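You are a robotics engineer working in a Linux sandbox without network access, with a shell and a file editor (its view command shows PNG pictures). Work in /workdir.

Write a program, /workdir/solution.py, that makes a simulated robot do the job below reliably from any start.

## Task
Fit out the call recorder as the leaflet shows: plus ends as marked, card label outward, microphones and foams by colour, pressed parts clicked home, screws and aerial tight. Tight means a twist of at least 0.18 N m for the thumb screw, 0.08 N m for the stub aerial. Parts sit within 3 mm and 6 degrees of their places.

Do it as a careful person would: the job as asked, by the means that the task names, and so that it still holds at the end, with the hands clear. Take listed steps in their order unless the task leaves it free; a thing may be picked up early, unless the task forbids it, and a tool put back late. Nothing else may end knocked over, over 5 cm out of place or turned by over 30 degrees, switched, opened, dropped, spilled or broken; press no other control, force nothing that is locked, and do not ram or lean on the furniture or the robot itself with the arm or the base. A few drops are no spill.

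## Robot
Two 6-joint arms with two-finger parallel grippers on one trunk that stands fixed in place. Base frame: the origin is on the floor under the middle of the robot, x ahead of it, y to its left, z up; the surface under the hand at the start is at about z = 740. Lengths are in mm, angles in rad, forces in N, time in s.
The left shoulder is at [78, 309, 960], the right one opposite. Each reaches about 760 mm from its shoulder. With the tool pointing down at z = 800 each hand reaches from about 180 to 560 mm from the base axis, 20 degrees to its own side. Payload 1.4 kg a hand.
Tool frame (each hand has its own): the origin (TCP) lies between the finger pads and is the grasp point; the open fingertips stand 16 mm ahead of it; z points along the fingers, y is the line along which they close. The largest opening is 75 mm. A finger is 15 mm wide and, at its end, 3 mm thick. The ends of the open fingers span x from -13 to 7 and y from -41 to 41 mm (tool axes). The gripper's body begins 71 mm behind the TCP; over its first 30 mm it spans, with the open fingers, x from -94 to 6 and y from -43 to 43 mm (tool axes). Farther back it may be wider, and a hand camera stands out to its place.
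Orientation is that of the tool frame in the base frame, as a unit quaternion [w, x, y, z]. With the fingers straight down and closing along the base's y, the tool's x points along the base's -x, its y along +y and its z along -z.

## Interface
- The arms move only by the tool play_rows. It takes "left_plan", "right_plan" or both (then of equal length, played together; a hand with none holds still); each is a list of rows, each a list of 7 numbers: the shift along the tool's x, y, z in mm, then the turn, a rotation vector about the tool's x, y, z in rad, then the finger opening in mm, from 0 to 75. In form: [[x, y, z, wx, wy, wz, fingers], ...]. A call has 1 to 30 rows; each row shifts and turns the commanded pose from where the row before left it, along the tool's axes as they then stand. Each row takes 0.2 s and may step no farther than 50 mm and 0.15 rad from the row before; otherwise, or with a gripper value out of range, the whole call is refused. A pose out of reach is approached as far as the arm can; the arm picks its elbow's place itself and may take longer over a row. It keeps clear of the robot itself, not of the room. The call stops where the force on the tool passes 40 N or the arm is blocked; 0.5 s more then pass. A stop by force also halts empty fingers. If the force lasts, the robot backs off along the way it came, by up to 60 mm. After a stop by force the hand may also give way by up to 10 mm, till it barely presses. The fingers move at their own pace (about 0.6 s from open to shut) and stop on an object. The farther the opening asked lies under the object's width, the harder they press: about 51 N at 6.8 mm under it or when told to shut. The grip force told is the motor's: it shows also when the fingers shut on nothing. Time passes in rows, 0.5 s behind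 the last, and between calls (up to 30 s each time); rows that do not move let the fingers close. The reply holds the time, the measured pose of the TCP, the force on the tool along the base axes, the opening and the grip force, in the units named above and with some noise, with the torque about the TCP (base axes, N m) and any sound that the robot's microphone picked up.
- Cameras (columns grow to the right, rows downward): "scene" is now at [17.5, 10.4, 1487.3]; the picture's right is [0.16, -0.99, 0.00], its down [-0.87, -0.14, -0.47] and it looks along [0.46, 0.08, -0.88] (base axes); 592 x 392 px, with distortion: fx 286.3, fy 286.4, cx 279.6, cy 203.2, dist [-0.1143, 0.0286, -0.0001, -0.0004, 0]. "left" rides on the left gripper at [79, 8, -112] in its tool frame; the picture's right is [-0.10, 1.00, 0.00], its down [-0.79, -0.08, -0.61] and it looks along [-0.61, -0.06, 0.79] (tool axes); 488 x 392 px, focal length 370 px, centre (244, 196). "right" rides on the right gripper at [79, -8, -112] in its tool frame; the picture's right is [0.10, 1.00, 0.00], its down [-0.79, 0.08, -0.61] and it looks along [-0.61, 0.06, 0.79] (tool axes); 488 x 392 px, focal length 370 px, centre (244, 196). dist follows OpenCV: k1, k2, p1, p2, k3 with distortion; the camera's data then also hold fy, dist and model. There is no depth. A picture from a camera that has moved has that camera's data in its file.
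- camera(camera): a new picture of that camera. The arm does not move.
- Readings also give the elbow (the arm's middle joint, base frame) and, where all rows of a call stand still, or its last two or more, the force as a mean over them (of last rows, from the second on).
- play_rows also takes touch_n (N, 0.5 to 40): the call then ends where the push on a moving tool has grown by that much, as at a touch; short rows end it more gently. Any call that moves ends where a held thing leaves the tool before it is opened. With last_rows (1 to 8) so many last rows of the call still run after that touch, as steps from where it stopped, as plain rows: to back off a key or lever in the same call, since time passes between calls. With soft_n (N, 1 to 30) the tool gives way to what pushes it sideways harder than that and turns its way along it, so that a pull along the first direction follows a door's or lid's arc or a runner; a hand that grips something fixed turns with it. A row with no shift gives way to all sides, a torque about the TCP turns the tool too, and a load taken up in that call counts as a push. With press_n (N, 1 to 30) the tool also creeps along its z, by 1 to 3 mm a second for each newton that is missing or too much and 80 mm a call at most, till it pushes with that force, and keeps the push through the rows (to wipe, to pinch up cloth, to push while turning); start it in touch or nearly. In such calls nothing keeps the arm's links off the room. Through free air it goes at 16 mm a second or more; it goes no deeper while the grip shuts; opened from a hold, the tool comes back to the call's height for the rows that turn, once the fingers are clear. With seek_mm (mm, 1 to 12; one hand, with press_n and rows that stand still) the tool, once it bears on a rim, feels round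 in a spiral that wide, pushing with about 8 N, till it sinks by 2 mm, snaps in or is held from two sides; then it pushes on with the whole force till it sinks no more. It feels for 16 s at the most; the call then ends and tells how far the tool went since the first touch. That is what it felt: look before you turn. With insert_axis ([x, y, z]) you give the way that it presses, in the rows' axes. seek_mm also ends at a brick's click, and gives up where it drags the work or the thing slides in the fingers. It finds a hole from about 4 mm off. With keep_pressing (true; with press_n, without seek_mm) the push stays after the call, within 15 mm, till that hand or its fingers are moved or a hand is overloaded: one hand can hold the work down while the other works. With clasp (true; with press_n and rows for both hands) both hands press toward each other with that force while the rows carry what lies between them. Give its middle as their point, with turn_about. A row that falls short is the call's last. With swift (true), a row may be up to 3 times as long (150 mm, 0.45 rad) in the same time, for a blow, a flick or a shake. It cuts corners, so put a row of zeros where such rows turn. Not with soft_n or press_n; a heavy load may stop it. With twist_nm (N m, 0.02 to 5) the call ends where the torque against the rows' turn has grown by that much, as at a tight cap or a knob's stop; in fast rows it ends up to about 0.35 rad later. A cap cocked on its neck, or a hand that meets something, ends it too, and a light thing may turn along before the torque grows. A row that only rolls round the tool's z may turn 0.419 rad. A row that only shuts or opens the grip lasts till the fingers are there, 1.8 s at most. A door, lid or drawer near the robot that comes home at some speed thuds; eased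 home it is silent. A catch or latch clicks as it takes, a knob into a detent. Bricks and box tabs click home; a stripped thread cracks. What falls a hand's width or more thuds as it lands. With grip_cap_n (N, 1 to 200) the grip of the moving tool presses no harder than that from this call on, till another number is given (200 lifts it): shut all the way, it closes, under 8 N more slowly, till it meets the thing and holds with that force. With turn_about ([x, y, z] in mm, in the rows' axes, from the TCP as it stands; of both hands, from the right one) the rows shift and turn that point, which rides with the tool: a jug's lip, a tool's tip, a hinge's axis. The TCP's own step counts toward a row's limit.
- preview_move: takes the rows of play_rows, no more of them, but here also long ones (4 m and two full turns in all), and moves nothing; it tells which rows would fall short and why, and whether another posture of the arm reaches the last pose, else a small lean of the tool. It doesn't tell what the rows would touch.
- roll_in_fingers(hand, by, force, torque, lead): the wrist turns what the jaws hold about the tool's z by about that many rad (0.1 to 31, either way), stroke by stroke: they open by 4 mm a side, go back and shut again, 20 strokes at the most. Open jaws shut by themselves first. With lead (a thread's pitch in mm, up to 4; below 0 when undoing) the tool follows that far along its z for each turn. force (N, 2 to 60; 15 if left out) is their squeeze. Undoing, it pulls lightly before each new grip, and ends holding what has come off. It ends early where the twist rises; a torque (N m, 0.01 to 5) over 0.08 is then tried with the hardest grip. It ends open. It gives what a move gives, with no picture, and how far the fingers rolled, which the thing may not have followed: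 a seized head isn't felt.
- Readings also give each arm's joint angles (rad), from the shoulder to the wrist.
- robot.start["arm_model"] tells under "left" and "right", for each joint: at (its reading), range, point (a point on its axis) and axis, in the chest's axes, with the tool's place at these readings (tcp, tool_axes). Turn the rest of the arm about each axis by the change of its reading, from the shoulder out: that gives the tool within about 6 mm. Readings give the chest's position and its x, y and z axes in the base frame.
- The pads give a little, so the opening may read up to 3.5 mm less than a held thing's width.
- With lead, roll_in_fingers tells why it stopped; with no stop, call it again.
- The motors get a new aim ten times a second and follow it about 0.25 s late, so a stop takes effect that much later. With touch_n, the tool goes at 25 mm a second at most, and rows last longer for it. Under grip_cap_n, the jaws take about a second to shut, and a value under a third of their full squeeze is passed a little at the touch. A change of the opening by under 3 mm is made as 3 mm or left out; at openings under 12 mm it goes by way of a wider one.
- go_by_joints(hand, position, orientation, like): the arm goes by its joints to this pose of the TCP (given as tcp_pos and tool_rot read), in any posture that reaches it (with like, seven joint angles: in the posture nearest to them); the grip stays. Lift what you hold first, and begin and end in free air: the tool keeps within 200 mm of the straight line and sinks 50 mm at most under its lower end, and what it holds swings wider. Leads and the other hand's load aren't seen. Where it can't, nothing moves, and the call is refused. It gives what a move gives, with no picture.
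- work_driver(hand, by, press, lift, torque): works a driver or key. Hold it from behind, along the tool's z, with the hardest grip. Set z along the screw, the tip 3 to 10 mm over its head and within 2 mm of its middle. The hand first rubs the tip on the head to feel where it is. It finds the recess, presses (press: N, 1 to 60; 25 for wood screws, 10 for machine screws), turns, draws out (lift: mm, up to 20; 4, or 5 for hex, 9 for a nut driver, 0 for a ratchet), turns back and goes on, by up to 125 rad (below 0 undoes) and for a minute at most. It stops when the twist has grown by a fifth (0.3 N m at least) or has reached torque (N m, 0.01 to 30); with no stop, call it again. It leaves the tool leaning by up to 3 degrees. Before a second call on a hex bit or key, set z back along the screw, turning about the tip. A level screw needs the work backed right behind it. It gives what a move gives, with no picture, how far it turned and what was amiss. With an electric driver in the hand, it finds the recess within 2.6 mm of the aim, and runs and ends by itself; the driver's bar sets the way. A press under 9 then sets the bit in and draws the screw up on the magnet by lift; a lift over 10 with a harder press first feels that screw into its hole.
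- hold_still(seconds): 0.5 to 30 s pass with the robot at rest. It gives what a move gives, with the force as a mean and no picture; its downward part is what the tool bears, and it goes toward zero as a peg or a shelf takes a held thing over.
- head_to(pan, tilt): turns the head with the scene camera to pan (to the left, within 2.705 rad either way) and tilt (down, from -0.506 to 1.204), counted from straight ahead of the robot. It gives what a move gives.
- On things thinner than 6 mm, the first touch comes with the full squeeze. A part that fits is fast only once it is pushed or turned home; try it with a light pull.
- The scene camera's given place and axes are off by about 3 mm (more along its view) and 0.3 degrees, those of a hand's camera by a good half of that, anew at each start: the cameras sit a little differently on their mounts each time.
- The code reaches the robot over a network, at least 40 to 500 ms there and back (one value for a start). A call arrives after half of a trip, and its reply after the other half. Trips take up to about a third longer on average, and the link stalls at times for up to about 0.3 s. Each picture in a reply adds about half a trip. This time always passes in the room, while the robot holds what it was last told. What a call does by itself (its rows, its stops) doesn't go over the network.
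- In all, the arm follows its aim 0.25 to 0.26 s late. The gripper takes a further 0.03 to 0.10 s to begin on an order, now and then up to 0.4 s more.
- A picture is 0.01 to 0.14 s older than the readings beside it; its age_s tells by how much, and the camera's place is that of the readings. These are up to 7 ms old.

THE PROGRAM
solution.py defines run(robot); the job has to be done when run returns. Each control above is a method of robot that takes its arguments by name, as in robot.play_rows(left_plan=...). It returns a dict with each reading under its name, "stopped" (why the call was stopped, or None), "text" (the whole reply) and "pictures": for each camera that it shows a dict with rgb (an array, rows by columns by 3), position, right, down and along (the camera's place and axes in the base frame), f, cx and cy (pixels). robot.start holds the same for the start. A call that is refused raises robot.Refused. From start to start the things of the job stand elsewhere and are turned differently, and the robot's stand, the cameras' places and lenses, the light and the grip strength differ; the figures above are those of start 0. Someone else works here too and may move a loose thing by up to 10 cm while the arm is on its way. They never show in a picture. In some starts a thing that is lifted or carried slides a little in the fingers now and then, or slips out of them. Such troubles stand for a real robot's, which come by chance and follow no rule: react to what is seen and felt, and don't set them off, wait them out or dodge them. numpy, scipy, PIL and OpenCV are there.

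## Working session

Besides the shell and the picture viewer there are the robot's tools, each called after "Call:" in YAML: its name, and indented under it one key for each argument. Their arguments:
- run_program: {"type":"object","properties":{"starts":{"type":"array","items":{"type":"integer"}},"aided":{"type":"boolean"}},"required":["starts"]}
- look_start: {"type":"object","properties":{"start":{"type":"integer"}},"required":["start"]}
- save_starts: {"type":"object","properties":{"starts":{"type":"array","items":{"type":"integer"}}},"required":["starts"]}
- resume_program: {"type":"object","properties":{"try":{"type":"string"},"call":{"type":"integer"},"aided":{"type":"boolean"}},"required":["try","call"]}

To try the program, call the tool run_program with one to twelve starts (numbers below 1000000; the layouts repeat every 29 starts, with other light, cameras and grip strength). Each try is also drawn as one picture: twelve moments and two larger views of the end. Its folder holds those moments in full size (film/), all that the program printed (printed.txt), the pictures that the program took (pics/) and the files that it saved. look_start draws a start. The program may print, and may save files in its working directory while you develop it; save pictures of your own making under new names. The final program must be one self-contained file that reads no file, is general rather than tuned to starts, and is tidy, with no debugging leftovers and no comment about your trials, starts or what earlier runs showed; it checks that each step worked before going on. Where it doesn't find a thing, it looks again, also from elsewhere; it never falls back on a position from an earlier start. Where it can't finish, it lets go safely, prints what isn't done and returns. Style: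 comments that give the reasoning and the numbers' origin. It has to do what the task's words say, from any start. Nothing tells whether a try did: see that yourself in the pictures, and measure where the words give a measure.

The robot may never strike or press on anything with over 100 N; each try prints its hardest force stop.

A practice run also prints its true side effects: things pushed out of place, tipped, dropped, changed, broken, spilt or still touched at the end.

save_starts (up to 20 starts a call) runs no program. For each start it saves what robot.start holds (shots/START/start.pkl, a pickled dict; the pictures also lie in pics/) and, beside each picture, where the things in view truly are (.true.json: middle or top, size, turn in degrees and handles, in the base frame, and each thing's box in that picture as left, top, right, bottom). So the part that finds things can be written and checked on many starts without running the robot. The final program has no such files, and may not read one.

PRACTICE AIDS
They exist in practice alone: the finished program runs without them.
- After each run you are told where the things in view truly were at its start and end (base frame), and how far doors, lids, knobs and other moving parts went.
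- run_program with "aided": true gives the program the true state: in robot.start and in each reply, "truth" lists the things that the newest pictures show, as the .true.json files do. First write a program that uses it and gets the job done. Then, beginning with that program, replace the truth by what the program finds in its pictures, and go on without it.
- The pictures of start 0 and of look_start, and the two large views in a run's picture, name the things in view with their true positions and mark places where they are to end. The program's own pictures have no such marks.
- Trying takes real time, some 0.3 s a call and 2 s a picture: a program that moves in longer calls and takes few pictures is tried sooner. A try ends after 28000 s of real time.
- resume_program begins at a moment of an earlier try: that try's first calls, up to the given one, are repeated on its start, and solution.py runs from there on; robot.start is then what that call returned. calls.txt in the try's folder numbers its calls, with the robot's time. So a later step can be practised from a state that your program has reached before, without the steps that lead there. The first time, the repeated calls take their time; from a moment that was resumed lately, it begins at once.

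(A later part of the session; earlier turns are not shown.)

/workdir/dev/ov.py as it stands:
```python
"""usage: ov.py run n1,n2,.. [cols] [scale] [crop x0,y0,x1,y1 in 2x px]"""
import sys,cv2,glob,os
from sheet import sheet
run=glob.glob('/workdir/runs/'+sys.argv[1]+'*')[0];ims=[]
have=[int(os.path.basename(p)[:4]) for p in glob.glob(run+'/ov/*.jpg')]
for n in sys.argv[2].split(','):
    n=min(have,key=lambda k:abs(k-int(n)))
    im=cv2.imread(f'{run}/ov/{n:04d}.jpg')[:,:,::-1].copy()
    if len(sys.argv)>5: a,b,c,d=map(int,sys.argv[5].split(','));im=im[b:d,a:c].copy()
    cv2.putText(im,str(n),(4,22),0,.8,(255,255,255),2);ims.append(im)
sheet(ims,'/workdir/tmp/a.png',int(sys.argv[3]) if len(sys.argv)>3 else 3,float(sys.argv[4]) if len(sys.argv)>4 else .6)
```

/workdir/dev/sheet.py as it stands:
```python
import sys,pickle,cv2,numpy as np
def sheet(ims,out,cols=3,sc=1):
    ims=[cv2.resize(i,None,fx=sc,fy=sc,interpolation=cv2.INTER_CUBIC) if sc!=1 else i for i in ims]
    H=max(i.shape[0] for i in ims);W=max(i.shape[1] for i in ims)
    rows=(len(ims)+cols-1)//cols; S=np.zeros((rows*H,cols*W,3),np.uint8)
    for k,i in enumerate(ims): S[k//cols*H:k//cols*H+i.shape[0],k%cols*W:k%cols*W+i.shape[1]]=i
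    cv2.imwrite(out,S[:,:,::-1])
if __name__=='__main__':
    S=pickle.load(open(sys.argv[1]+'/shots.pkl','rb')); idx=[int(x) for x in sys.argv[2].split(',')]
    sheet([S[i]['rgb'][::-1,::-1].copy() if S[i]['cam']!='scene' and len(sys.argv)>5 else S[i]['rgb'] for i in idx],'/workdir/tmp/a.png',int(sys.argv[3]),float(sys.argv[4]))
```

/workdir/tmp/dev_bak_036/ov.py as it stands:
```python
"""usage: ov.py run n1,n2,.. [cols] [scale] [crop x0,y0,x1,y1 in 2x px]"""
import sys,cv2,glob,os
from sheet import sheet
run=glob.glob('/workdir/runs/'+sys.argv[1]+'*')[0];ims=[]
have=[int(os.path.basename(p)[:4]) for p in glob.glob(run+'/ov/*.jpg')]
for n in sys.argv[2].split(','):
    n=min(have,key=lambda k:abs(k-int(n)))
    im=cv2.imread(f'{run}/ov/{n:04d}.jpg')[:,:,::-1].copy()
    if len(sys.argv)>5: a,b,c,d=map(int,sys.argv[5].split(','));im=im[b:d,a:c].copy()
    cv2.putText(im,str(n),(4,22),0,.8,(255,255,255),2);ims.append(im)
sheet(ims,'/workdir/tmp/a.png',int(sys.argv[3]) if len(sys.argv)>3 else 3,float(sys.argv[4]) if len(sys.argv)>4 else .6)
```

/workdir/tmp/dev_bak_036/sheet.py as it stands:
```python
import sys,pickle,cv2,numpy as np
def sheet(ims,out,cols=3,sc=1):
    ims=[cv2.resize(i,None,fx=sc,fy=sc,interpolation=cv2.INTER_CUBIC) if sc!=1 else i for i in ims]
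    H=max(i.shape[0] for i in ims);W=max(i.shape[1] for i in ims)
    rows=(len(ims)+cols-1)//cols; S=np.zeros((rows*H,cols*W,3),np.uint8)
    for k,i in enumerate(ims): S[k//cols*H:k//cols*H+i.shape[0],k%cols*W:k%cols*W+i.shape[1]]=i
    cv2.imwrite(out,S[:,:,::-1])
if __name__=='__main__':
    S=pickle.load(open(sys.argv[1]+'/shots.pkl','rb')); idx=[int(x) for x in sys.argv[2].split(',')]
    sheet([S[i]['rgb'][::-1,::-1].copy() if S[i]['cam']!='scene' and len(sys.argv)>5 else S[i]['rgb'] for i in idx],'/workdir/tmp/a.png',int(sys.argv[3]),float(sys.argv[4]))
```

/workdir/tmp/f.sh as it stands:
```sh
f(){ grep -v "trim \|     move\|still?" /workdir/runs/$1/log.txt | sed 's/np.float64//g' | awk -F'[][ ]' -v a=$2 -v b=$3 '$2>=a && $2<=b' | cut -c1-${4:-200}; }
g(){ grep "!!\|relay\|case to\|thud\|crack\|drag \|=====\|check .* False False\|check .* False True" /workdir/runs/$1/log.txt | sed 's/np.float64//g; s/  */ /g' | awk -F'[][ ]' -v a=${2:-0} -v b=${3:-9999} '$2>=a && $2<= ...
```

```bash
cd /workdir; cat dev/p7_hands.py
```

```text
from p6_plan import *

# ---------------------------------------------------------------- handling
GRASP = np.array([0, 0, 12.0])      # the point between the pads that is aimed


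class Trouble(Exception):
    """A step did not come off; the robot looks again and tries anew."""


class Hands:
    """Looking for things, taking them and putting them down."""

    def __init__(self, robot):
        self.robot = robot
        self.world = World(robot)
        self.planner = Planner(self.world)
        self.glances = []       # (point, direction) of the looks taken so far
        self.trying = None      # (body, tool's pose) while a hand goes for something
        self.grips = {}         # the grip in which each arm last took something
        for arm in self.world.arms:
            arm.resync()

    # ------------------------------------------------------------ moving
    def park(self, arm):
        """Out to the side, where the head's camera sees past the arm; a full hand stays over the table."""
        place = (330, 480 * arm.side, 900) if self.world.held(arm) else (130, 560 * arm.side, 1010)
        swing = arm.side * np.arctan2(abs(place[1]) - 300, place[0] - 60)
        q = angles(inv(arm.stand) @ shift(place) @ turn(swing * Z) @ DOWN)
        if np.abs(arm.q - q)[:3].max() > 0.1:
            self.travel(arm, q, rest=0)

    def go(self, arm, path, rest=2):
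        if path is None:
            raise Trouble("there is no way for the arm")
        if not arm.follow(path, rest):
            raise Trouble(arm.reply["stopped"])

    def travel(self, arm, goal, rest=2):
        """Goes through free air. One arm works at a time."""
        if goal is None:
            raise Trouble("it is out of reach")
        self.go(arm, next(filter(None, (self.planner.route(arm, goal, room) for room in (25, 10, 3))), None), rest)
        if rest > 1 and np.abs(arm.q - goal).max() > 0.05:
            log("astray", arm.q - goal)
            if not self.world.held(arm):
                arm.resync()
            self.go(arm, [goal], rest)

    def glide(self, arm, T, step=10.0, rest=2):
        self.go(arm, arm.line(T, step), rest)

    def hover(self, stance, body):
        """Brings the open hand over a stance and makes sure that the body is still there."""
        arm, self.trying = stance.arm, (body, stance.tool)
        self.park(self.world.other(arm))
        arm.resync()
        arm.grip = 75
        self.travel(arm, arm.solve(stance.raised(HOVER), 0.03))
        if not self.look(arm, body)[0] and not body.sure:
            view = self.world.look(arm)
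            self.world.realign(view, [body])
            body.sure = bool(self.world.sight(view, body, 4))
            log("realigned", body.sure, arm.error[12:], view)
        if not body.sure:
            raise Trouble(f"the {body.name} is not where it was")

    def rise(self, arm, height=HOVER):
        """Draws the hand straight up, as far as the arm can, and away from the trunk."""
        stance = Stance(arm, None, arm.pose, 0, 0)
        stance.up += X * (8 - self.planner.leeway(arm, arm.q, PALM, 8)) / 20
        self.go(arm, arm.line(stance.raised(height), 7) or arm.line(stance.raised(height / 2), 7)
                or [arm.q - (0, height / 450, 0, 0, 0, 0)], 0)

    def recover(self):
        """After any trouble: notes what has failed or fallen, and raises the hands clear."""
        self.planner.failed += [self.trying] if self.trying else []
        self.trying = None
        for arm in self.world.arms:
            arm.take(self.robot.hold_still(seconds=0.5))
            body = self.world.held(arm)
            if body and not self.gripping(arm, body):
                self.world.lose(body)
                body = None
            arm.load, arm.bias = Z * (body.kind.weight if body else 0), np.zeros(6)
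            if not body and arm.grip < arm.width:
                arm.set_grip(min(arm.width + 10, 75), grip_cap_n=200)
            if arm.pose[2, 3] < TABLE + 130:
                self.rise(arm)

    # ----------------------------------------------------------- looking
    def survey(self):
        """Searches the whole table with the head's camera for the things that are missing."""
        world = self.world
        for arm in world.arms:
            self.park(arm)
        self.robot.head_to(pan=0.0, tilt=HEAD_TILT)
        view = world.look(world.head)
        for body in world.known([world.leaflet]):
            if body.kind.big:
                world.sight(view, body, enough=0.4)
        if not world.case.known and any(b.rides(world.case) for b in world.things):
            # Its parts hide much of it, so it is followed from where it was, over 10 cm.
            world.case.known = bool(world.sight(view, world.case, 35))
        world.search(view, [b for b in world.things if not b.known and b.kind.big])
        if all(b.known and not b.sure for b in (world.board, world.block)):
            world.tell_planks(view)
        world.search(view, [b for b in world.things if not (b.known or b.kind.big or b is world.card)])
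        log("survey", view)
        if world.card.unseen is None and world.board.known:
            # The card is too small for this camera, but its holder is at one end of the board.
            clues = Clues(view, world.items(), 1)
            maps, near = clues.maps(CARD), np.c_[square(5) * 3, np.zeros(25)]
            world.board.local = max((world.board.pose @ turn(a * Z) for a in FLIPS), key=lambda T: clues.weigh(
                CARD, maps, T, apply(T @ HOLDER, CARD.middle) + near)[0].max())
            world.card.put(world.board.pose @ HOLDER, np.r_[1, 1, 0.5, 0.02, 0.02, 0.02], world.board)
        for body in world.things:
            if body.unseen is None:
                body.unseen = np.ones(len(world.spots), bool)
        return True

    def face(self, point, arms, distance, along=np.zeros(3)):
        """Takes a picture of a point with one of these arms: from a new side
        each time, and steeply or else `along` a line. Returns the view, or None."""
        world, options, room = self.world, [], min(distance / 8.5, 40)
        for arm in arms:
            ray = arm.mount[:3, :3] @ unit((0, -0.18, 1))       # the fingers hide the picture's lower half
            radial = turn(np.arctan2(*(point - arm.foot[:3, 3])[1::-1]) * Z)
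            obstacles = self.planner.obstacles(arm=arm if world.held(world.other(arm)) else None)
            for tilt, spin in itertools.product((-0.35, 0, 0.3, 0.6), both(0, 0.9, 1.7)):
                R = radial @ turn(-tilt * Y) @ turn(spin * Z) @ DOWN
                way = apply(R, ray)
                q = arm.solve(shift(point - apply(R, arm.mount[:3, 3]) - distance * way) @ R, 0.15)
                if q is not None and obstacles.clearance(arm.balls(q, self.planner.riders(arm)), far=50) > room:
                    stale = sum(max(0.7 - norm(way - w), 0) for p, w in self.glances if norm(p - point) < 60)
                    cost = 2 * way[2] + 2 * stale - 8 * abs(way @ along) + 0.15 * norm(q - arm.q)
                    options.append((cost, len(options), arm, q, way))
        if not options:
            return None
        _, _, arm, q, way = min(options)
        self.glances.append((point, way))
        if not world.held(world.other(arm)):
            self.park(world.other(arm))
        if not world.held(arm):
            arm.grip = 75
        self.travel(arm, q)
        return world.look(arm)

    def inspect(self, point):
        """Measures and searches all round a point; with the hand that holds something, if one does."""
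        world = self.world
        arms = [a for a in world.arms if world.held(a)] or world.arms
        view = next(filter(None, (self.face(point, arms, distance) for distance in (340, 420, 520))), None)
        if view:
            world.review(view)
            log("inspect", view.carrier.name, point, "doubt:", [b.name for b in world.things if not b.sure], view)

    def locate(self):
        """Makes sure of all things: first where each is thought to be, then where
        it was last, then by the head's camera, and at last all over the table."""
        world, looks, surveys = self.world, {}, 0
        for _ in range(80):
            doubtful = [b for b in world.things if not b.sure and b is not world.leaflet]
            body = next((b for b in doubtful if b.known), None) or next((b for b in doubtful if b.unseen.any()), None)
            if body is None:
                return
            looks[body] = looks.get(body, 0) + 1
            if body.known and looks[body] % 4 == 0:
                world.lose(body)
            elif body.known or (looks[body] == 1 and norm(body.centre) > 100):
                self.inspect(np.r_[body.centre[:2], np.clip(body.centre[2], TABLE, TABLE + 50)])
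            elif surveys < 2:
                surveys += 1
                self.survey()
            elif body.kind.big:
                body.unseen[:] = False      # a hand's camera is too near to find it
            else:
                left = np.flatnonzero(body.unseen)
                k = left[np.linalg.norm(world.spots[left] - body.centre, axis=1).argmin()]
                body.unseen[k] = False
                self.inspect(world.spots[k])

    def look(self, arm, *bodies, slid=4.0, guesses=()):
        """Takes a picture, and measures the large things and `bodies` in it. A body that
        should show well and doesn't is in doubt. Returns which of them were found."""
        world = self.world
        view = world.look(arm)
        shares, found = world.shares(view), {}
        for body in world.known([world.leaflet]):
            if body in bodies:
                found[body] = world.sight(view, body, slid if shares[body] > 0.1 and not body.fitted else 0, guesses=guesses)
                body.sure &= bool(found[body] or body.fitted or body.parent is arm or shares[body] < 0.3)
            elif body.kind.big and shares[body] > 0.05:
                world.sight(view, body, enough=0.45)
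        log("look", arm.name, [(b.name, round(found.get(b, -1), 2), round(shares.get(b, -1), 2)) for b in bodies], view)
        return [bool(found.get(b)) for b in bodies]

    # ------------------------------------------------------------ taking
    def follow_up(self, body, stance):
        """The stance like this one, now that the body's pose is known better."""
        swivels = (0, -0.25, 0.25, -0.5, 0.5) if stance.swivel else (0,)
        stances = self.planner.stances(stance.arm, body, body.pose, stance.grip, self.planner.obstacles([body]),
                                       swivels=swivels, strict=False)
        if not stances:
            raise Trouble("there is no room for the hand")
        return min(stances, key=lambda s: s.cost + 4 * norm(gap(s.tool, stance.tool)[3:]))

    def approach(self, body, stance):
        """Brings the open fingers round a body, looking twice on the way."""
        arm = stance.arm
        self.hover(stance, body)
        stance = self.follow_up(body, stance)
        arm.grip = stance.opening
        if norm(gap(arm.pose, stance.raised(HOVER)) * (1, 1, 1, 60, 60, 60)) > 12:
            self.travel(arm, arm.solve(stance.raised(HOVER), 0.03), rest=1)
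        # The hand trails its command by up to 7 mm, so it is trimmed before it has less room than that.
        hand, obstacles = hand_balls(stance.opening), self.planner.obstacles()
        top = max((h + 7 for h in (14, 21, 28, 35) if obstacles.clearance(moved(stance.raised(h), hand), table=False) < 7),
                  default=14)
        self.glide(arm, stance.raised(max(top, 25)))
        self.look(arm, body)
        body.sure = True
        stance = self.follow_up(body, stance)
        if top < 25:
            arm.trim(GRASP, stance.raised(25), (3.5, 6, 0.06, 0.06), 3)
        for height in np.linspace(top, 0, 1 + int(np.ceil(top / 15))):
            if height < max(top, 25):
                self.glide(arm, stance.raised(max(height, 1)), 4)
            miss = arm.trim(GRASP, stance.raised(height), (1.8, 3, 0.04, 0.04) if height else (1.5, 1.5, 0.04, 0.04))
            # Once the fingers are down on both sides, the pads will make up for a miss across them.
            off = gap(stance.tool @ shift(GRASP), arm.pose @ shift(GRASP))
            if miss > 2.5 and (height or norm(off[:3] / (4, 7, 3.5)) > 1 or norm(off[3:]) > 0.12):
                log("at grip", height, gap(stance.tool, arm.pose))
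                raise Trouble(f"the fingers did not get round the {body.name}")
        log("at grip", top, gap(stance.tool, arm.pose))
        return stance

    def gripping(self, arm, body):
        """Whether the hand still holds a body. The light grip on a foam doesn't show in the motor's force."""
        if body.kind.soft:
            return "left the tool" not in arm.heard or self.look(arm, body)[0]
        return arm.reply[arm.name + "_grip_force"] > 5 and arm.width > 0.4

    def shut(self, body, stance, force=200):
        """Grips a body, and checks its width; the pads give by up to 3.5 mm."""
        arm, width = stance.arm, stance.grip.width
        if body.kind.soft:
            self.pinch(arm, width)
        else:
            arm.set_grip(0, grip_cap_n=force)
        arm.heard = ""
        log("shut", arm.width, arm.reply[arm.name + "_grip_force"])
        if not (self.gripping(arm, body) and -5 < arm.width - width < 2.5):
            body.sure = False
            raise Trouble(f"the fingers shut to {arm.width:.1f} mm on the {body.name}")

    def pinch(self, arm, width):
        """Dents a foam by about 1.7 mm, which carries it; at 3 mm its bore no longer takes the microphone.
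        The fingers overshoot by up to 1.5 mm and make no small steps, so they are set anew till it is right."""
        order = width - 1
        for _ in range(12):
            for opening in (order + 4.5, order, order):
                arm.grip = opening
                arm.play([arm.aim] * 2)
            miss = arm.width - width + 1.7
            log(" pinch", order, arm.width)
            if abs(miss) < 0.5:
                break
            order -= 0.5 * miss

    def take(self, body, stance):
        """Shuts the fingers that stand round a body."""
        arm = stance.arm
        self.shut(body, stance)
        local = inv(arm.pose) @ body.pose
        if not body.kind.big:
            # The pads have turned and centred it between them.
            due = inv(stance.grip.pose)
            axis = due[:3, 2] if abs(due[1, 2]) > 0.9 else local[:3, 2] * (1, 0, 1)
            pivot = apply(stance.grip.pose, (-1, 0, 9)) * Z
            local = frame(due[:3, 0], axis, apply(local, pivot) * (1, 0, 1)) @ shift(-pivot)
        body.put(arm.pose @ local, (1.2, 0.5, 1, 0.01, 0.025, 0.015), arm)
        self.grips[arm], self.trying = stance.grip, None

    def lift(self, body, stance):
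        """Takes a body up from where it rests. The pads set flat things straight; at round ones it looks."""
        stance = self.approach(body, stance)
        arm, rest = stance.arm, body.pose
        lay = inv(arm.pose) @ rest
        self.take(body, stance)
        arm.load, arm.load_at = Z * body.kind.weight, apply(body.local, body.kind.middle)
        self.glide(arm, stance.raised(HOVER), 6)
        log("lifted", gap(stance.raised(HOVER), arm.pose))
        if not body.kind.turns:
            # A short thing may be jammed askew as it lay, and a foam may have stayed behind.
            self.look(arm, body, guesses=[arm.pose @ lay] + [rest] * body.kind.soft)
            log("in hand", gap(inv(stance.grip.pose), body.local), errs(self.world, [body]))
            if norm(body.centre - apply(rest, body.kind.middle)) < HOVER / 3:
                body.put(body.pose, (3, 3, 3, 0.1, 0.1, 0))
                body.sure = False
                raise Trouble(f"the {body.name} did not come along")

    def placing(self, arm, goals):
        """The best stance to put the held body at one of the goals, as it now lies in the hand."""
        body = self.world.held(arm)
        grip, obstacles = Grip(inv(body.local), self.grips[arm].width), self.planner.obstacles([body])
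        stances = [s for goal in goals for s in self.planner.stances(arm, body, goal, grip, obstacles, True, strict=False)]
        return min(stances, key=lambda s: s.cost, default=None)

    def relax(self, arm):
        """Takes the lead for a load or a push off the joints, so that the hand doesn't jump when it opens."""
        arm.load = np.zeros(3)
        arm.step([], np.zeros(0))

    def let_go(self, arm, opening, parent=None):
        """Opens, draws back and looks how the body has come to rest."""
        body = self.world.held(arm)
        self.relax(arm)
        pose = body.pose
        arm.set_grip(opening)
        body.put(pose, np.zeros(6), parent)
        self.world.belief.loosen(body.slot, self.world.freedom(body) * 2 + (0, 0, 1.5, 0.01, 0.01, 0))
        self.draw_back(arm, body)

    def draw_back(self, arm, body):
        """Rises from a body that the hand has left, and measures it."""
        self.trying = None
        self.rise(arm)
        arm.grip = 75
        arm.play([arm.aim] * 3)
        body.sure = self.look(arm, *[b for b in (body.parent, body) if b])[-1]

    def set_down(self, arm, goal):
        """Puts the held body on the table."""
        body, stance = self.world.held(arm), self.placing(arm, [goal])
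        if stance is None:
            raise Trouble(f"the {body.name} can't be put there")
        there = stance.tool @ body.local
        self.travel(arm, arm.solve(stance.raised(HOVER), 0.03))
        self.look(arm, body)
        stance.tool = there @ inv(body.local)
        self.glide(arm, stance.raised(10), 8, 1)
        self.glide(arm, stance.raised(-1), 3)
        log("down", gap(stance.tool, arm.pose), arm.reply[arm.name + "_force"])
        high = apply(body.pose, body.kind.mesh.points)[:, 2].min() - apply(there, body.kind.mesh.points)[:, 2].min()
        if high > 1:
            arm.dip(apply(body.local, body.kind.middle), high + 1)
        self.let_go(arm, stance.opening)

    def drag(self, body, ways=None):
        """Draws a body that no grip can take over the table, with the shut fingertips."""
        plan = self.planner.rake(body, ways)
        if plan:
            self.hover(plan[0], body)
            plan = self.planner.rake(body, ways)
        if plan is None:
            raise Trouble(f"the {body.name} is out of reach")
        stance, way = plan
        arm = stance.arm
        before = body.centre  # DEV
        log("drag", body.name, arm.name, stance.cost, way, stance.tool[:3, 2], stance.tool[:3, 0], apply(stance.tool, FINGERTIP) - before, truth_line(body))
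        self.park(self.world.other(arm))
        arm.grip = 0
        self.travel(arm, arm.solve(stance.raised(HOVER)))
        self.glide(arm, stance.raised(8), 8)
        arm.trim(FINGERTIP, stance.raised(8), (2, 3, 0.05, 0.05), 4)
        self.glide(arm, stance.tool, 4, 0)
        # The soft wrist needs a lead both for the push and for the pull, which is about half of push and weight.
        push = min(2 + 2 * body.kind.weight, 8)
        path, arm.load_at = arm.line(shift(way) @ stance.tool, 4), FINGERTIP
        pull = unit(way) * (push + body.kind.weight) / 2
        for arm.load, leg in ((-Z * push / 2, [arm.q]), (-Z * push, [arm.q]), (pull - Z * push, path)):
            self.go(arm, leg, 1)
            log(" dragging", apply(arm.pose, FINGERTIP) - before, arm.reply[arm.name + "_force"])
        self.relax(arm)
        body.put(shift(way * 0.7) @ body.pose, self.world.freedom(body) * norm(way) / 4)
        self.draw_back(arm, body)
        log("dragged", body.sure, body.centre - before, truth_line(body))
        body.sure = False       # it may have rolled on, or stayed behind
```

```bash
cd /workdir; . tmp/f.sh; for r in runs/039_start*; do n=$(basename $r); echo == $n; grep -h "stroke" $r/log.txt | tail -9 | cut -c1-130; done | head -130
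```

```text
== 039_start1004
[871 1518] strokes of 3.67 left 33.8 [362.0, 4.0, 818.0] yaw 140.0 tilt 0
[875 1529]  stroke 0 0.01 3.3 [-2.83 -1.17  1.11  0.   -0.01 -0.04] [1.2, -0.5, 3.1] 20.5 
[881 1546]  stroke 1 0.02 6.6 [-1.08 -0.72  1.88 -0.    0.   -0.04] [1.3, -2.2, 2.6] 20.2 
[887 1564]  stroke 2 0.06 10.0 [-2.   -0.39  2.44 -0.    0.01 -0.02] [1.4, -0.3, 2.6] 20.0 
[894 1584]  stroke 3 0.04 13.3 [-2.64 -0.58  1.22 -0.   -0.01 -0.04] [2.1, -1.2, 2.9] 20.5 
[900 1602]  stroke 4 0.05 16.6 [-3.01 -0.56  1.84 -0.01 -0.01 -0.04] [2.2, -0.4, 1.8] 20.5 
[906 1620]  stroke 5 0.22 20.0 [-0.95 -0.37  3.66 -0.   -0.   -0.03] [1.2, -1.9, 1.2] 20.7 
[911 1633]  stroke 6 0.16 20.9 [ 3.32  0.04  2.38 -0.    0.02 -0.04] [-2.9, 3.0, 3.1] 20.7 
[918 1644]  stroke 7 0.21 21.9 [-1.63  0.46  2.68 -0.01 -0.   -0.06] [-2.1, 2.0, 2.0] 20.7 
== 039_start1010
[786 1590]  stroke 0 0.05 3.5 [-1.56 -0.77  2.02 -0.01 -0.   -0.02] [2.3, 0.5, 0.0] 20.3 
[793 1610]  stroke 1 0.04 7.0 [-0.3  -0.51  0.73 -0.01  0.   -0.03] [1.7, -2.2, 1.9] 20.3 
[801 1631]  stroke 2 0.07 10.6 [ 0.27 -0.79  1.24 -0.01  0.   -0.03] [3.5, -1.1, 0.4] 20.1 
[809 1652]  stroke 3 0.0 14.1 [-0.91 -0.74  1.75 -0.    0.   -0.03] [2.1, -0.6, 0.7] 20.3 
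[816 1673]  stroke 4 0.18 17.6 [ 0.58 -0.76  0.96 -0.01  0.   -0.05] [1.7, -0.5, 1.6] 20.5 
[823 1690]  stroke 5 0.15 18.5 [ 3.16  0.16  0.11 -0.01  0.02 -0.06] [-2.1, -1.0, 3.6] 20.5 
[829 1700]  stroke 6 0.15 19.5 [ 2.    0.33  2.26 -0.01  0.02 -0.05] [-2.0, -1.1, 1.9] 20.5 
[835 1712]  stroke 7 0.14 20.4 [ 0.49  0.45  1.87 -0.    0.01 -0.06] [-0.7, -0.2, 2.4] 20.1 
[841 1722]  stroke 8 0.23 21.4 [ 0.23  0.52  1.71 -0.01  0.01 -0.06] [-2.3, 1.0, 2.1] 20.1 
== 039_start1011
[941 1713] strokes of 3.9 right 27.8 [363.0, -179.0, 818.0] yaw 21.0 tilt 0
[946 1724]  stroke 0 0.06 3.5 [ 0.08 -1.17  0.58  0.    0.   -0.04] [1.7, -1.1, 2.3] 20.4 
[953 1743]  stroke 1 0.0 7.1 [-1.09 -0.55  1.72 -0.    0.   -0.02] [2.2, -1.9, 1.8] 20.4 
[960 1762]  stroke 2 0.03 10.6 [ 0.04 -0.24  1.1  -0.    0.   -0.01] [1.6, -1.7, 2.0] 20.4 
[968 1781]  stroke 3 0.01 14.2 [-0.04 -0.5   1.69  0.    0.01 -0.02] [1.9, -0.8, 1.3] 20.4 
[975 1800]  stroke 4 0.13 17.7 [-0.1  -0.71  1.44 -0.01  0.01 -0.05] [3.0, -1.2, 1.7] 20.5 
[982 1818]  stroke 5 0.18 21.2 [ 0.98 -0.96  3.63  0.    0.   -0.04] [2.7, -0.1, 0.8] 20.6 
[991 1836]  stroke 6 0.15 22.2 [ 7.04  9.94  3.3  -0.05  0.03 -0.04] [-3.6, -3.1, 2.2] 20.7 
[1000 1848]  stroke 7 0.2 23.2 [10.8   9.63  2.57 -0.04  0.03 -0.04] [-4.1, -3.0, 2.4] 20.7 
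== 039_start116
[850 1584]  stroke 0 0.34 40.3 [-3.73 -0.54  1.8  -0.01 -0.02 -0.06] [1.8, -1.4, 1.1] 24.0 
[856 1598]  stroke 1 0.31 41.2 [ 8.12 -0.09 -0.7  -0.01  0.04 -0.07] [-2.6, 0.9, 5.1] 24.3 
[908 1689] strokes of 3.9 left 27.8 [298.0, 69.0, 818.0] yaw 165.0 tilt 0
[912 1700]  stroke 0 0.06 3.6 [-0.15  0.05 -0.39 -0.01 -0.   -0.03] [2.7, -2.1, 1.4] 20.2 
[920 1720]  stroke 1 0.05 7.1 [-0.24 -0.14  0.41 -0.    0.   -0.03] [-0.2, -1.0, 2.0] 20.5 
[927 1739]  stroke 2 0.02 10.7 [-1.95 -0.3   0.68 -0.01 -0.01 -0.03] [2.2, -1.5, 1.9] 20.5 
[936 1760]  stroke 3 0.04 14.2 [-1.35  0.    0.67 -0.    0.   -0.03] [1.9, -1.4, 2.2] 20.2 
[943 1779]  stroke 4 0.24 17.7 [ 1.09 -0.29  0.75 -0.01  0.01 -0.06] [1.0, -0.7, 1.9] 20.5 
[949 1793]  stroke 5 0.17 18.7 [ 0.88 -0.01  1.14 -0.01  0.01 -0.06] [-1.3, 1.6, 2.5] 20.5 
== 039_start117
[658 1257]  stroke 10 0.45 36.1 [-1.1   1.11  1.99 -0.01  0.01 -0.09] [-2.0, 2.5, 2.6] 24.1 
[710 1351] strokes of 3.9 left 33.8 [300.0, -19.0, 818.0] yaw -164.0 tilt 0
[715 1363]  stroke 0 0.01 3.6 [-0.56 -0.76  0.54  0.    0.   -0.03] [0.2, -2.4, 1.9] 20.4 
[722 1383]  stroke 1 0.01 7.2 [-1.   -0.22  2.76  0.    0.01 -0.03] [0.1, -3.0, 2.5] 20.4 
[729 1403]  stroke 2 0.03 10.7 [ 0.21 -0.27  2.7   0.    0.01 -0.04] [0.5, -2.0, 1.2] 20.2 
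[736 1423]  stroke 3 0.04 14.3 [-0.53 -0.38  2.21 -0.    0.01 -0.03] [1.3, -3.9, 0.5] 20.3 
[743 1443]  stroke 4 0.19 17.9 [ 0.26 -0.46  1.62 -0.    0.01 -0.05] [0.9, -2.7, 1.2] 20.5 
[749 1458]  stroke 5 0.16 18.9 [-3.21  0.93  3.2  -0.01 -0.01 -0.04] [-1.2, 2.3, 3.0] 20.5 
[755 1469]  stroke 6 0.21 19.9 [-1.07  0.93  3.59 -0.01 -0.   -0.04] [-1.9, 2.2, 2.4] 20.5 
== 039_start118
[1214 2252]  stroke 13 0.41 32.6 [ 2.99 -0.61  1.08 -0.    0.01 -0.09] [-1.2, -0.8, 3.9] 24.5 
[1275 2354] strokes of 3.9 right 33.8 [349.0, -179.0, 818.0] yaw 91.0 tilt 0
[1280 2366]  stroke 0 0.05 3.5 [-0.51 -0.52  0.02 -0.01 -0.   -0.04] [1.8, -0.1, 1.5] 20.6 
[1288 2388]  stroke 1 0.05 7.0 [-0.38 -0.32  1.76 -0.01 -0.01 -0.04] [1.9, 0.1, 0.8] 20.3 
[1297 2412]  stroke 2 0.03 10.6 [-2.19 -0.09  1.85 -0.01 -0.01 -0.04] [0.7, 1.2, 1.7] 20.3 
[1304 2432]  stroke 3 0.05 14.1 [-0.98 -0.04  0.48 -0.01 -0.01 -0.02] [2.0, -0.1, 2.6] 20.6 
[1312 2454]  stroke 4 0.15 17.6 [-1.09 -0.22  2.   -0.01 -0.01 -0.05] [2.7, 1.1, 1.1] 20.6 
[1320 2476]  stroke 5 0.18 21.1 [ 0.28 -0.08  2.66 -0.01 -0.01 -0.06] [1.7, 0.9, -0.1] 20.6 
[1326 2491]  stroke 6 0.22 22.1 [ 1.17 -0.01  2.72 -0.01  0.01 -0.06] [-2.1, -0.4, 3.7] 20.6 
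== 039_start120
[709 1344] strokes of 2.88 right 40.8 [253.0, -25.0, 818.0] yaw -129.0 tilt 0
[712 1352]  stroke 0 0.04 2.5 [ 1.67 -1.54  1.64 -0.   -0.01 -0.05] [1.8, 2.1, 0.8] 20.3 
[718 1369]  stroke 1 0.04 5.0 [ 1.55 -0.94  2.59  0.   -0.   -0.05] [0.5, 2.2, 0.6] 20.3 
[723 1384]  stroke 2 0.07 7.5 [ 0.57 -1.18  2.25 -0.   -0.01 -0.05] [1.6, 2.1, 1.6] 20.3 
[729 1400]  stroke 3 0.0 10.0 [ 1.47 -1.31  2.63 -0.   -0.   -0.05] [0.6, 1.9, 1.0] 20.3 
[735 1417]  stroke 4 0.02 12.6 [ 1.29 -1.16  2.45 -0.   -0.   -0.05] [0.7, 2.3, 1.0] 20.3 
[741 1433]  stroke 5 0.06 15.1 [ 1.46 -1.43  1.98 -0.   -0.01 -0.05] [1.2, 2.3, 1.4] 20.3 
[748 1451]  stroke 6 0.22 17.6 [ 3.62 -1.58  0.85 -0.    0.01 -0.07] [1.4, 1.8, 1.5] 20.6 
[754 1464]  stroke 7 0.2 18.5 [ 2.21 -0.18  1.6   0.    0.01 -0.04] [0.8, 1.3, 0.9] 20.6 
== 039_start122
[1029 1850] strokes of 2.88 left 33.8 [257.0, 78.0, 818.0] yaw 57.0 tilt 0
[1033 1860]  stroke 0 0.01 2.5 [ 0.5  -1.61  0.23 -0.   -0.   -0.04] [1.7, -2.7, 2.0] 20.1 
[1039 1875]  stroke 1 0.03 5.0 [-0.55 -0.96  0.35 -0.01  0.   -0.03] [1.2, -1.2, 2.1] 20.4 
[1046 1892]  stroke 2 0.02 7.5 [ 0.69 -0.88 -0.47 -0.01  0.   -0.04] [0.3, -1.8, 3.1] 20.4 
[1052 1908]  stroke 3 0.02 10.0 [ 0.44 -0.75  0.95 -0.01  0.   -0.03] [0.8, -2.4, 2.1] 20.4 
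[1058 1924]  stroke 4 0.0 12.5 [-1.08 -0.87  0.84 -0.   -0.   -0.04] [0.1, -1.4, 2.1] 20.4 
[1064 1939]  stroke 5 0.01 15.0 [ 1.04 -1.03  0.97 -0.01  0.   -0.04] [1.5, -1.4, 2.1] 20.5 
[1070 1955]  stroke 6 0.3 17.5 [ 0.42 -0.89 -0.3  -0.   -0.   -0.06] [1.3, -1.6, 2.7] 20.4 
[1076 1967]  stroke 7 0.17 18.4 [ 4.16  0.7   1.91 -0.01  0.02 -0.05] [-2.0, 2.0, 3.2] 20.7 
== 039_start123
[842 1563] strokes of 3.67 left 33.8 [367.0, 2.0, 818.0] yaw -15.0 tilt 0
[845 1572]  stroke 0 0.07 3.3 [-0.99 -0.8   0.95 -0.    0.   -0.04] [1.8, -2.5, 3.8] 20.5 
[852 1592]  stroke 1 0.05 6.6 [-3.17  0.    0.97 -0.01 -0.01 -0.03] [1.8, -1.1, 3.0] 20.2 
[859 1612]  stroke 2 0.04 10.0 [-3.34 -0.14  2.21 -0.   -0.01 -0.04] [1.9, -1.3, 1.6] 20.2 
[866 1632]  stroke 3 0.03 13.3 [-2.77  0.14  2.2  -0.01 -0.01 -0.04] [2.7, -1.2, 2.0] 20.2 
[872 1650]  stroke 4 0.01 16.6 [-3.44 -0.01  2.84 -0.01 -0.01 -0.03] [3.1, -1.8, 0.6] 20.2 
[878 1669]  stroke 5 0.22 19.9 [ 0.58 -0.14  3.3  -0.01 -0.01 -0.06] [2.5, -2.5, 1.2] 20.5 
[884 1684]  stroke 6 0.16 20.9 [-1.1  -0.02  3.44  0.    0.01 -0.06] [-1.9, 2.2, 2.5] 20.8 
[890 1694]  stroke 7 0.2 21.9 [ 2.41 -0.34  3.43 -0.    0.01 -0.06] [-2.4, 1.3, 1.5] 20.8 
== 039_start125
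[882 1575]  stroke 1 0.04 4.6 [-0.26 -0.68  0.11 -0.    0.   -0.02] [1.0, 0.7, 2.7] 20.2 
[889 1591]  stroke 2 0.02 6.8 [-0.13 -0.84  0.75 -0.   -0.01 -0.04] [1.0, 2.0, 2.8] 20.2 
[895 1606]  stroke 3 0.01 9.1 [ 0.33 -0.84  2.13 -0.   -0.   -0.04] [1.2, 1.3, 1.3] 20.2 
[901 1621]  stroke 4 0.05 11.4 [ 0.06 -0.81  2.92 -0.   -0.01 -0.02] [0.3, 2.9, 1.0] 20.4 
[908 1638]  stroke 5 0.03 13.7 [-0.07 -0.91  2.1  -0.01 -0.01 -0.04] [0.8, 1.1, 1.3] 20.2 
[914 1652]  stroke 6 0.03 16.0 [ 0.44 -0.89  2.4  -0.01  0.   -0.04] [1.4, 1.7, 1.0] 20.4 
[921 1668]  stroke 7 0.14 18.3 [ 1.5  -1.    1.   -0.01 -0.   -0.06] [1.1, 3.7, 1.0] 20.6 
[927 1683]  stroke 8 0.17 20.5 [ 0.07 -1.26  1.98 -0.   -0.01 -0.06] [0.0, 1.7, 2.0] 20.4 
[932 1695]  stroke 9 0.18 21.4 [ 3.11 -0.59  1.62  0.    0.01 -0.06] [0.5, 2.7, 1.9] 20.4 
== 039_start127
[859 1752]  stroke 16 0.39 35.8 [ 2.93  0.35  1.1  -0.01  0.   -0.09] [-0.4, 1.6, 2.5] 24.4 
[910 1839] strokes of 3.9 right 27.8 [329.0, -106.0, 818.0] yaw -66.0 tilt 0
[916 1853]  stroke 0 0.02 3.5 [-0.28 -0.32  0.83 -0.01 -0.01 -0.04] [0.7, 4.1, 2.0] 20.0 
[924 1874]  stroke 1 0.04 7.1 [-2.26 -0.03  1.63 -0.01 -0.01 -0.03] [1.3, 1.6, 2.5] 20.4 
[931 1894]  stroke 2 0.02 10.6 [-1.81  0.1   1.54 -0.01 -0.01 -0.04] [1.5, 2.9, 1.8] 20.4 
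[938 1915]  stroke 3 0.03 14.1 [-1.04  0.18  1.69 -0.01 -0.01 -0.04] [0.2, 2.1, 2.5] 20.4 
[945 1935]  stroke 4 0.13 17.7 [-1.42  0.02  1.13 -0.01 -0.01 -0.05] [2.2, 0.6, 2.0] 20.4 
[952 1955]  stroke 5 0.64 21.2 [ 6.72 -1.93  2.7  -0.01  0.01 -0.1 ] [0.3, 5.0, 1.5] 20.0 
[958 1970]  stroke 6 0.17 22.1 [-0.67  0.76  3.08 -0.01 -0.   -0.03] [-1.6, -2.5, 2.4] 20.4 
== 039_start129
[800 1466]  stroke 0 0.06 3.5 [-0.13 -1.11  1.81  0.01  0.01 -0.02] [2.3, -0.7, 1.0] 20.1 
[808 1487]  stroke 1 0.01 7.0 [-2.   -0.52  1.79 -0.   -0.01 -0.03] [1.4, 0.2, 1.1] 20.5 
[816 1507]  stroke 2 0.04 10.5 [-0.89 -0.73  2.51 -0.   -0.01 -0.03] [1.7, -0.1, 1.7] 20.5 
[825 1529]  stroke 3 0.01 14.1 [ 0.71 -0.56  2.13 -0.   -0.   -0.02] [1.9, -0.4, 0.1] 20.5 
[833 1550]  stroke 4 0.18 17.6 [ 0.76 -0.97  1.46 -0.01  0.   -0.04] [3.0, -0.3, 2.0] 20.5 
[839 1564]  stroke 5 0.15 18.6 [-1.72  0.82  1.92 -0.01 -0.   -0.05] [-1.4, -1.0, 1.5] 20.5 
[845 1575]  stroke 6 0.14 19.5 [-1.01  0.6   1.87 -0.01 -0.   -0.05] [-1.7, -1.0, 1.9] 20.5 
[851 1585]  stroke 7 0.16 20.5 [ 0.54  0.65  2.81 -0.01  0.   -0.05] [-1.6, -1.6, 2.1] 20.5 
[857 1596]  stroke 8 0.23 21.5 [ 0.21  0.76  2.72 -0.01  0.   -0.06] [-2.4, -0.2, 1.5] 20.5 
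```

```bash
cd /workdir; sed -n '975,1005p' runs/039_start1011/calls.txt | cut -c1-220; ls runs/039_start1011/; ls runs/039_start1011/ov | sed -n '/093/,/105/p'; python dev/ov.py 039_start1011 938,1009,1013,1037 2 1
```

```text
975 1799.9 s play_rows
976 1801.1 s play_rows
977 1802.0 s play_rows
978 1808.6 s play_rows
979 1809.8 s play_rows
980 1811.2 s play_rows
981 1817.7 s play_rows
982 1818.5 s play_rows
983 1819.7 s play_rows
984 1820.6 s play_rows
985 1827.0 s play_rows
986 1828.2 s play_rows
987 1829.3 s play_rows
988 1830.5 s play_rows
989 1831.7 s play_rows
990 1833.1 s play_rows
991 1835.6 s play_rows
992 1836.8 s play_rows
993 1837.8 s play_rows
994 1840.1 s play_rows
995 1841.3 s play_rows
996 1842.5 s play_rows
997 1843.6 s play_rows
998 1844.8 s play_rows
999 1846.0 s play_rows
1000 1848.5 s play_rows
1001 1849.7 s play_rows
1002 1850.7 s play_rows
1003 1851.8 s hold_still
1004 1852.8 s hold_still
1005 1854.8 s play_rows
calls.txt
film
film.png
log.txt
ov
pics
printed.txt
solution.py
state
0931.jpg
0931.pkl
0935.jpg
0935.pkl
0938.jpg
0938.pkl
1009.jpg
1009.pkl
1013.jpg
1013.pkl
1025.jpg
1025.pkl
1028.jpg
1028.pkl
1034.jpg
1034.pkl
1037.jpg
1037.pkl
1043.jpg
1043.pkl
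1046.jpg
1046.pkl
1048.jpg
1048.pkl
1054.jpg
```

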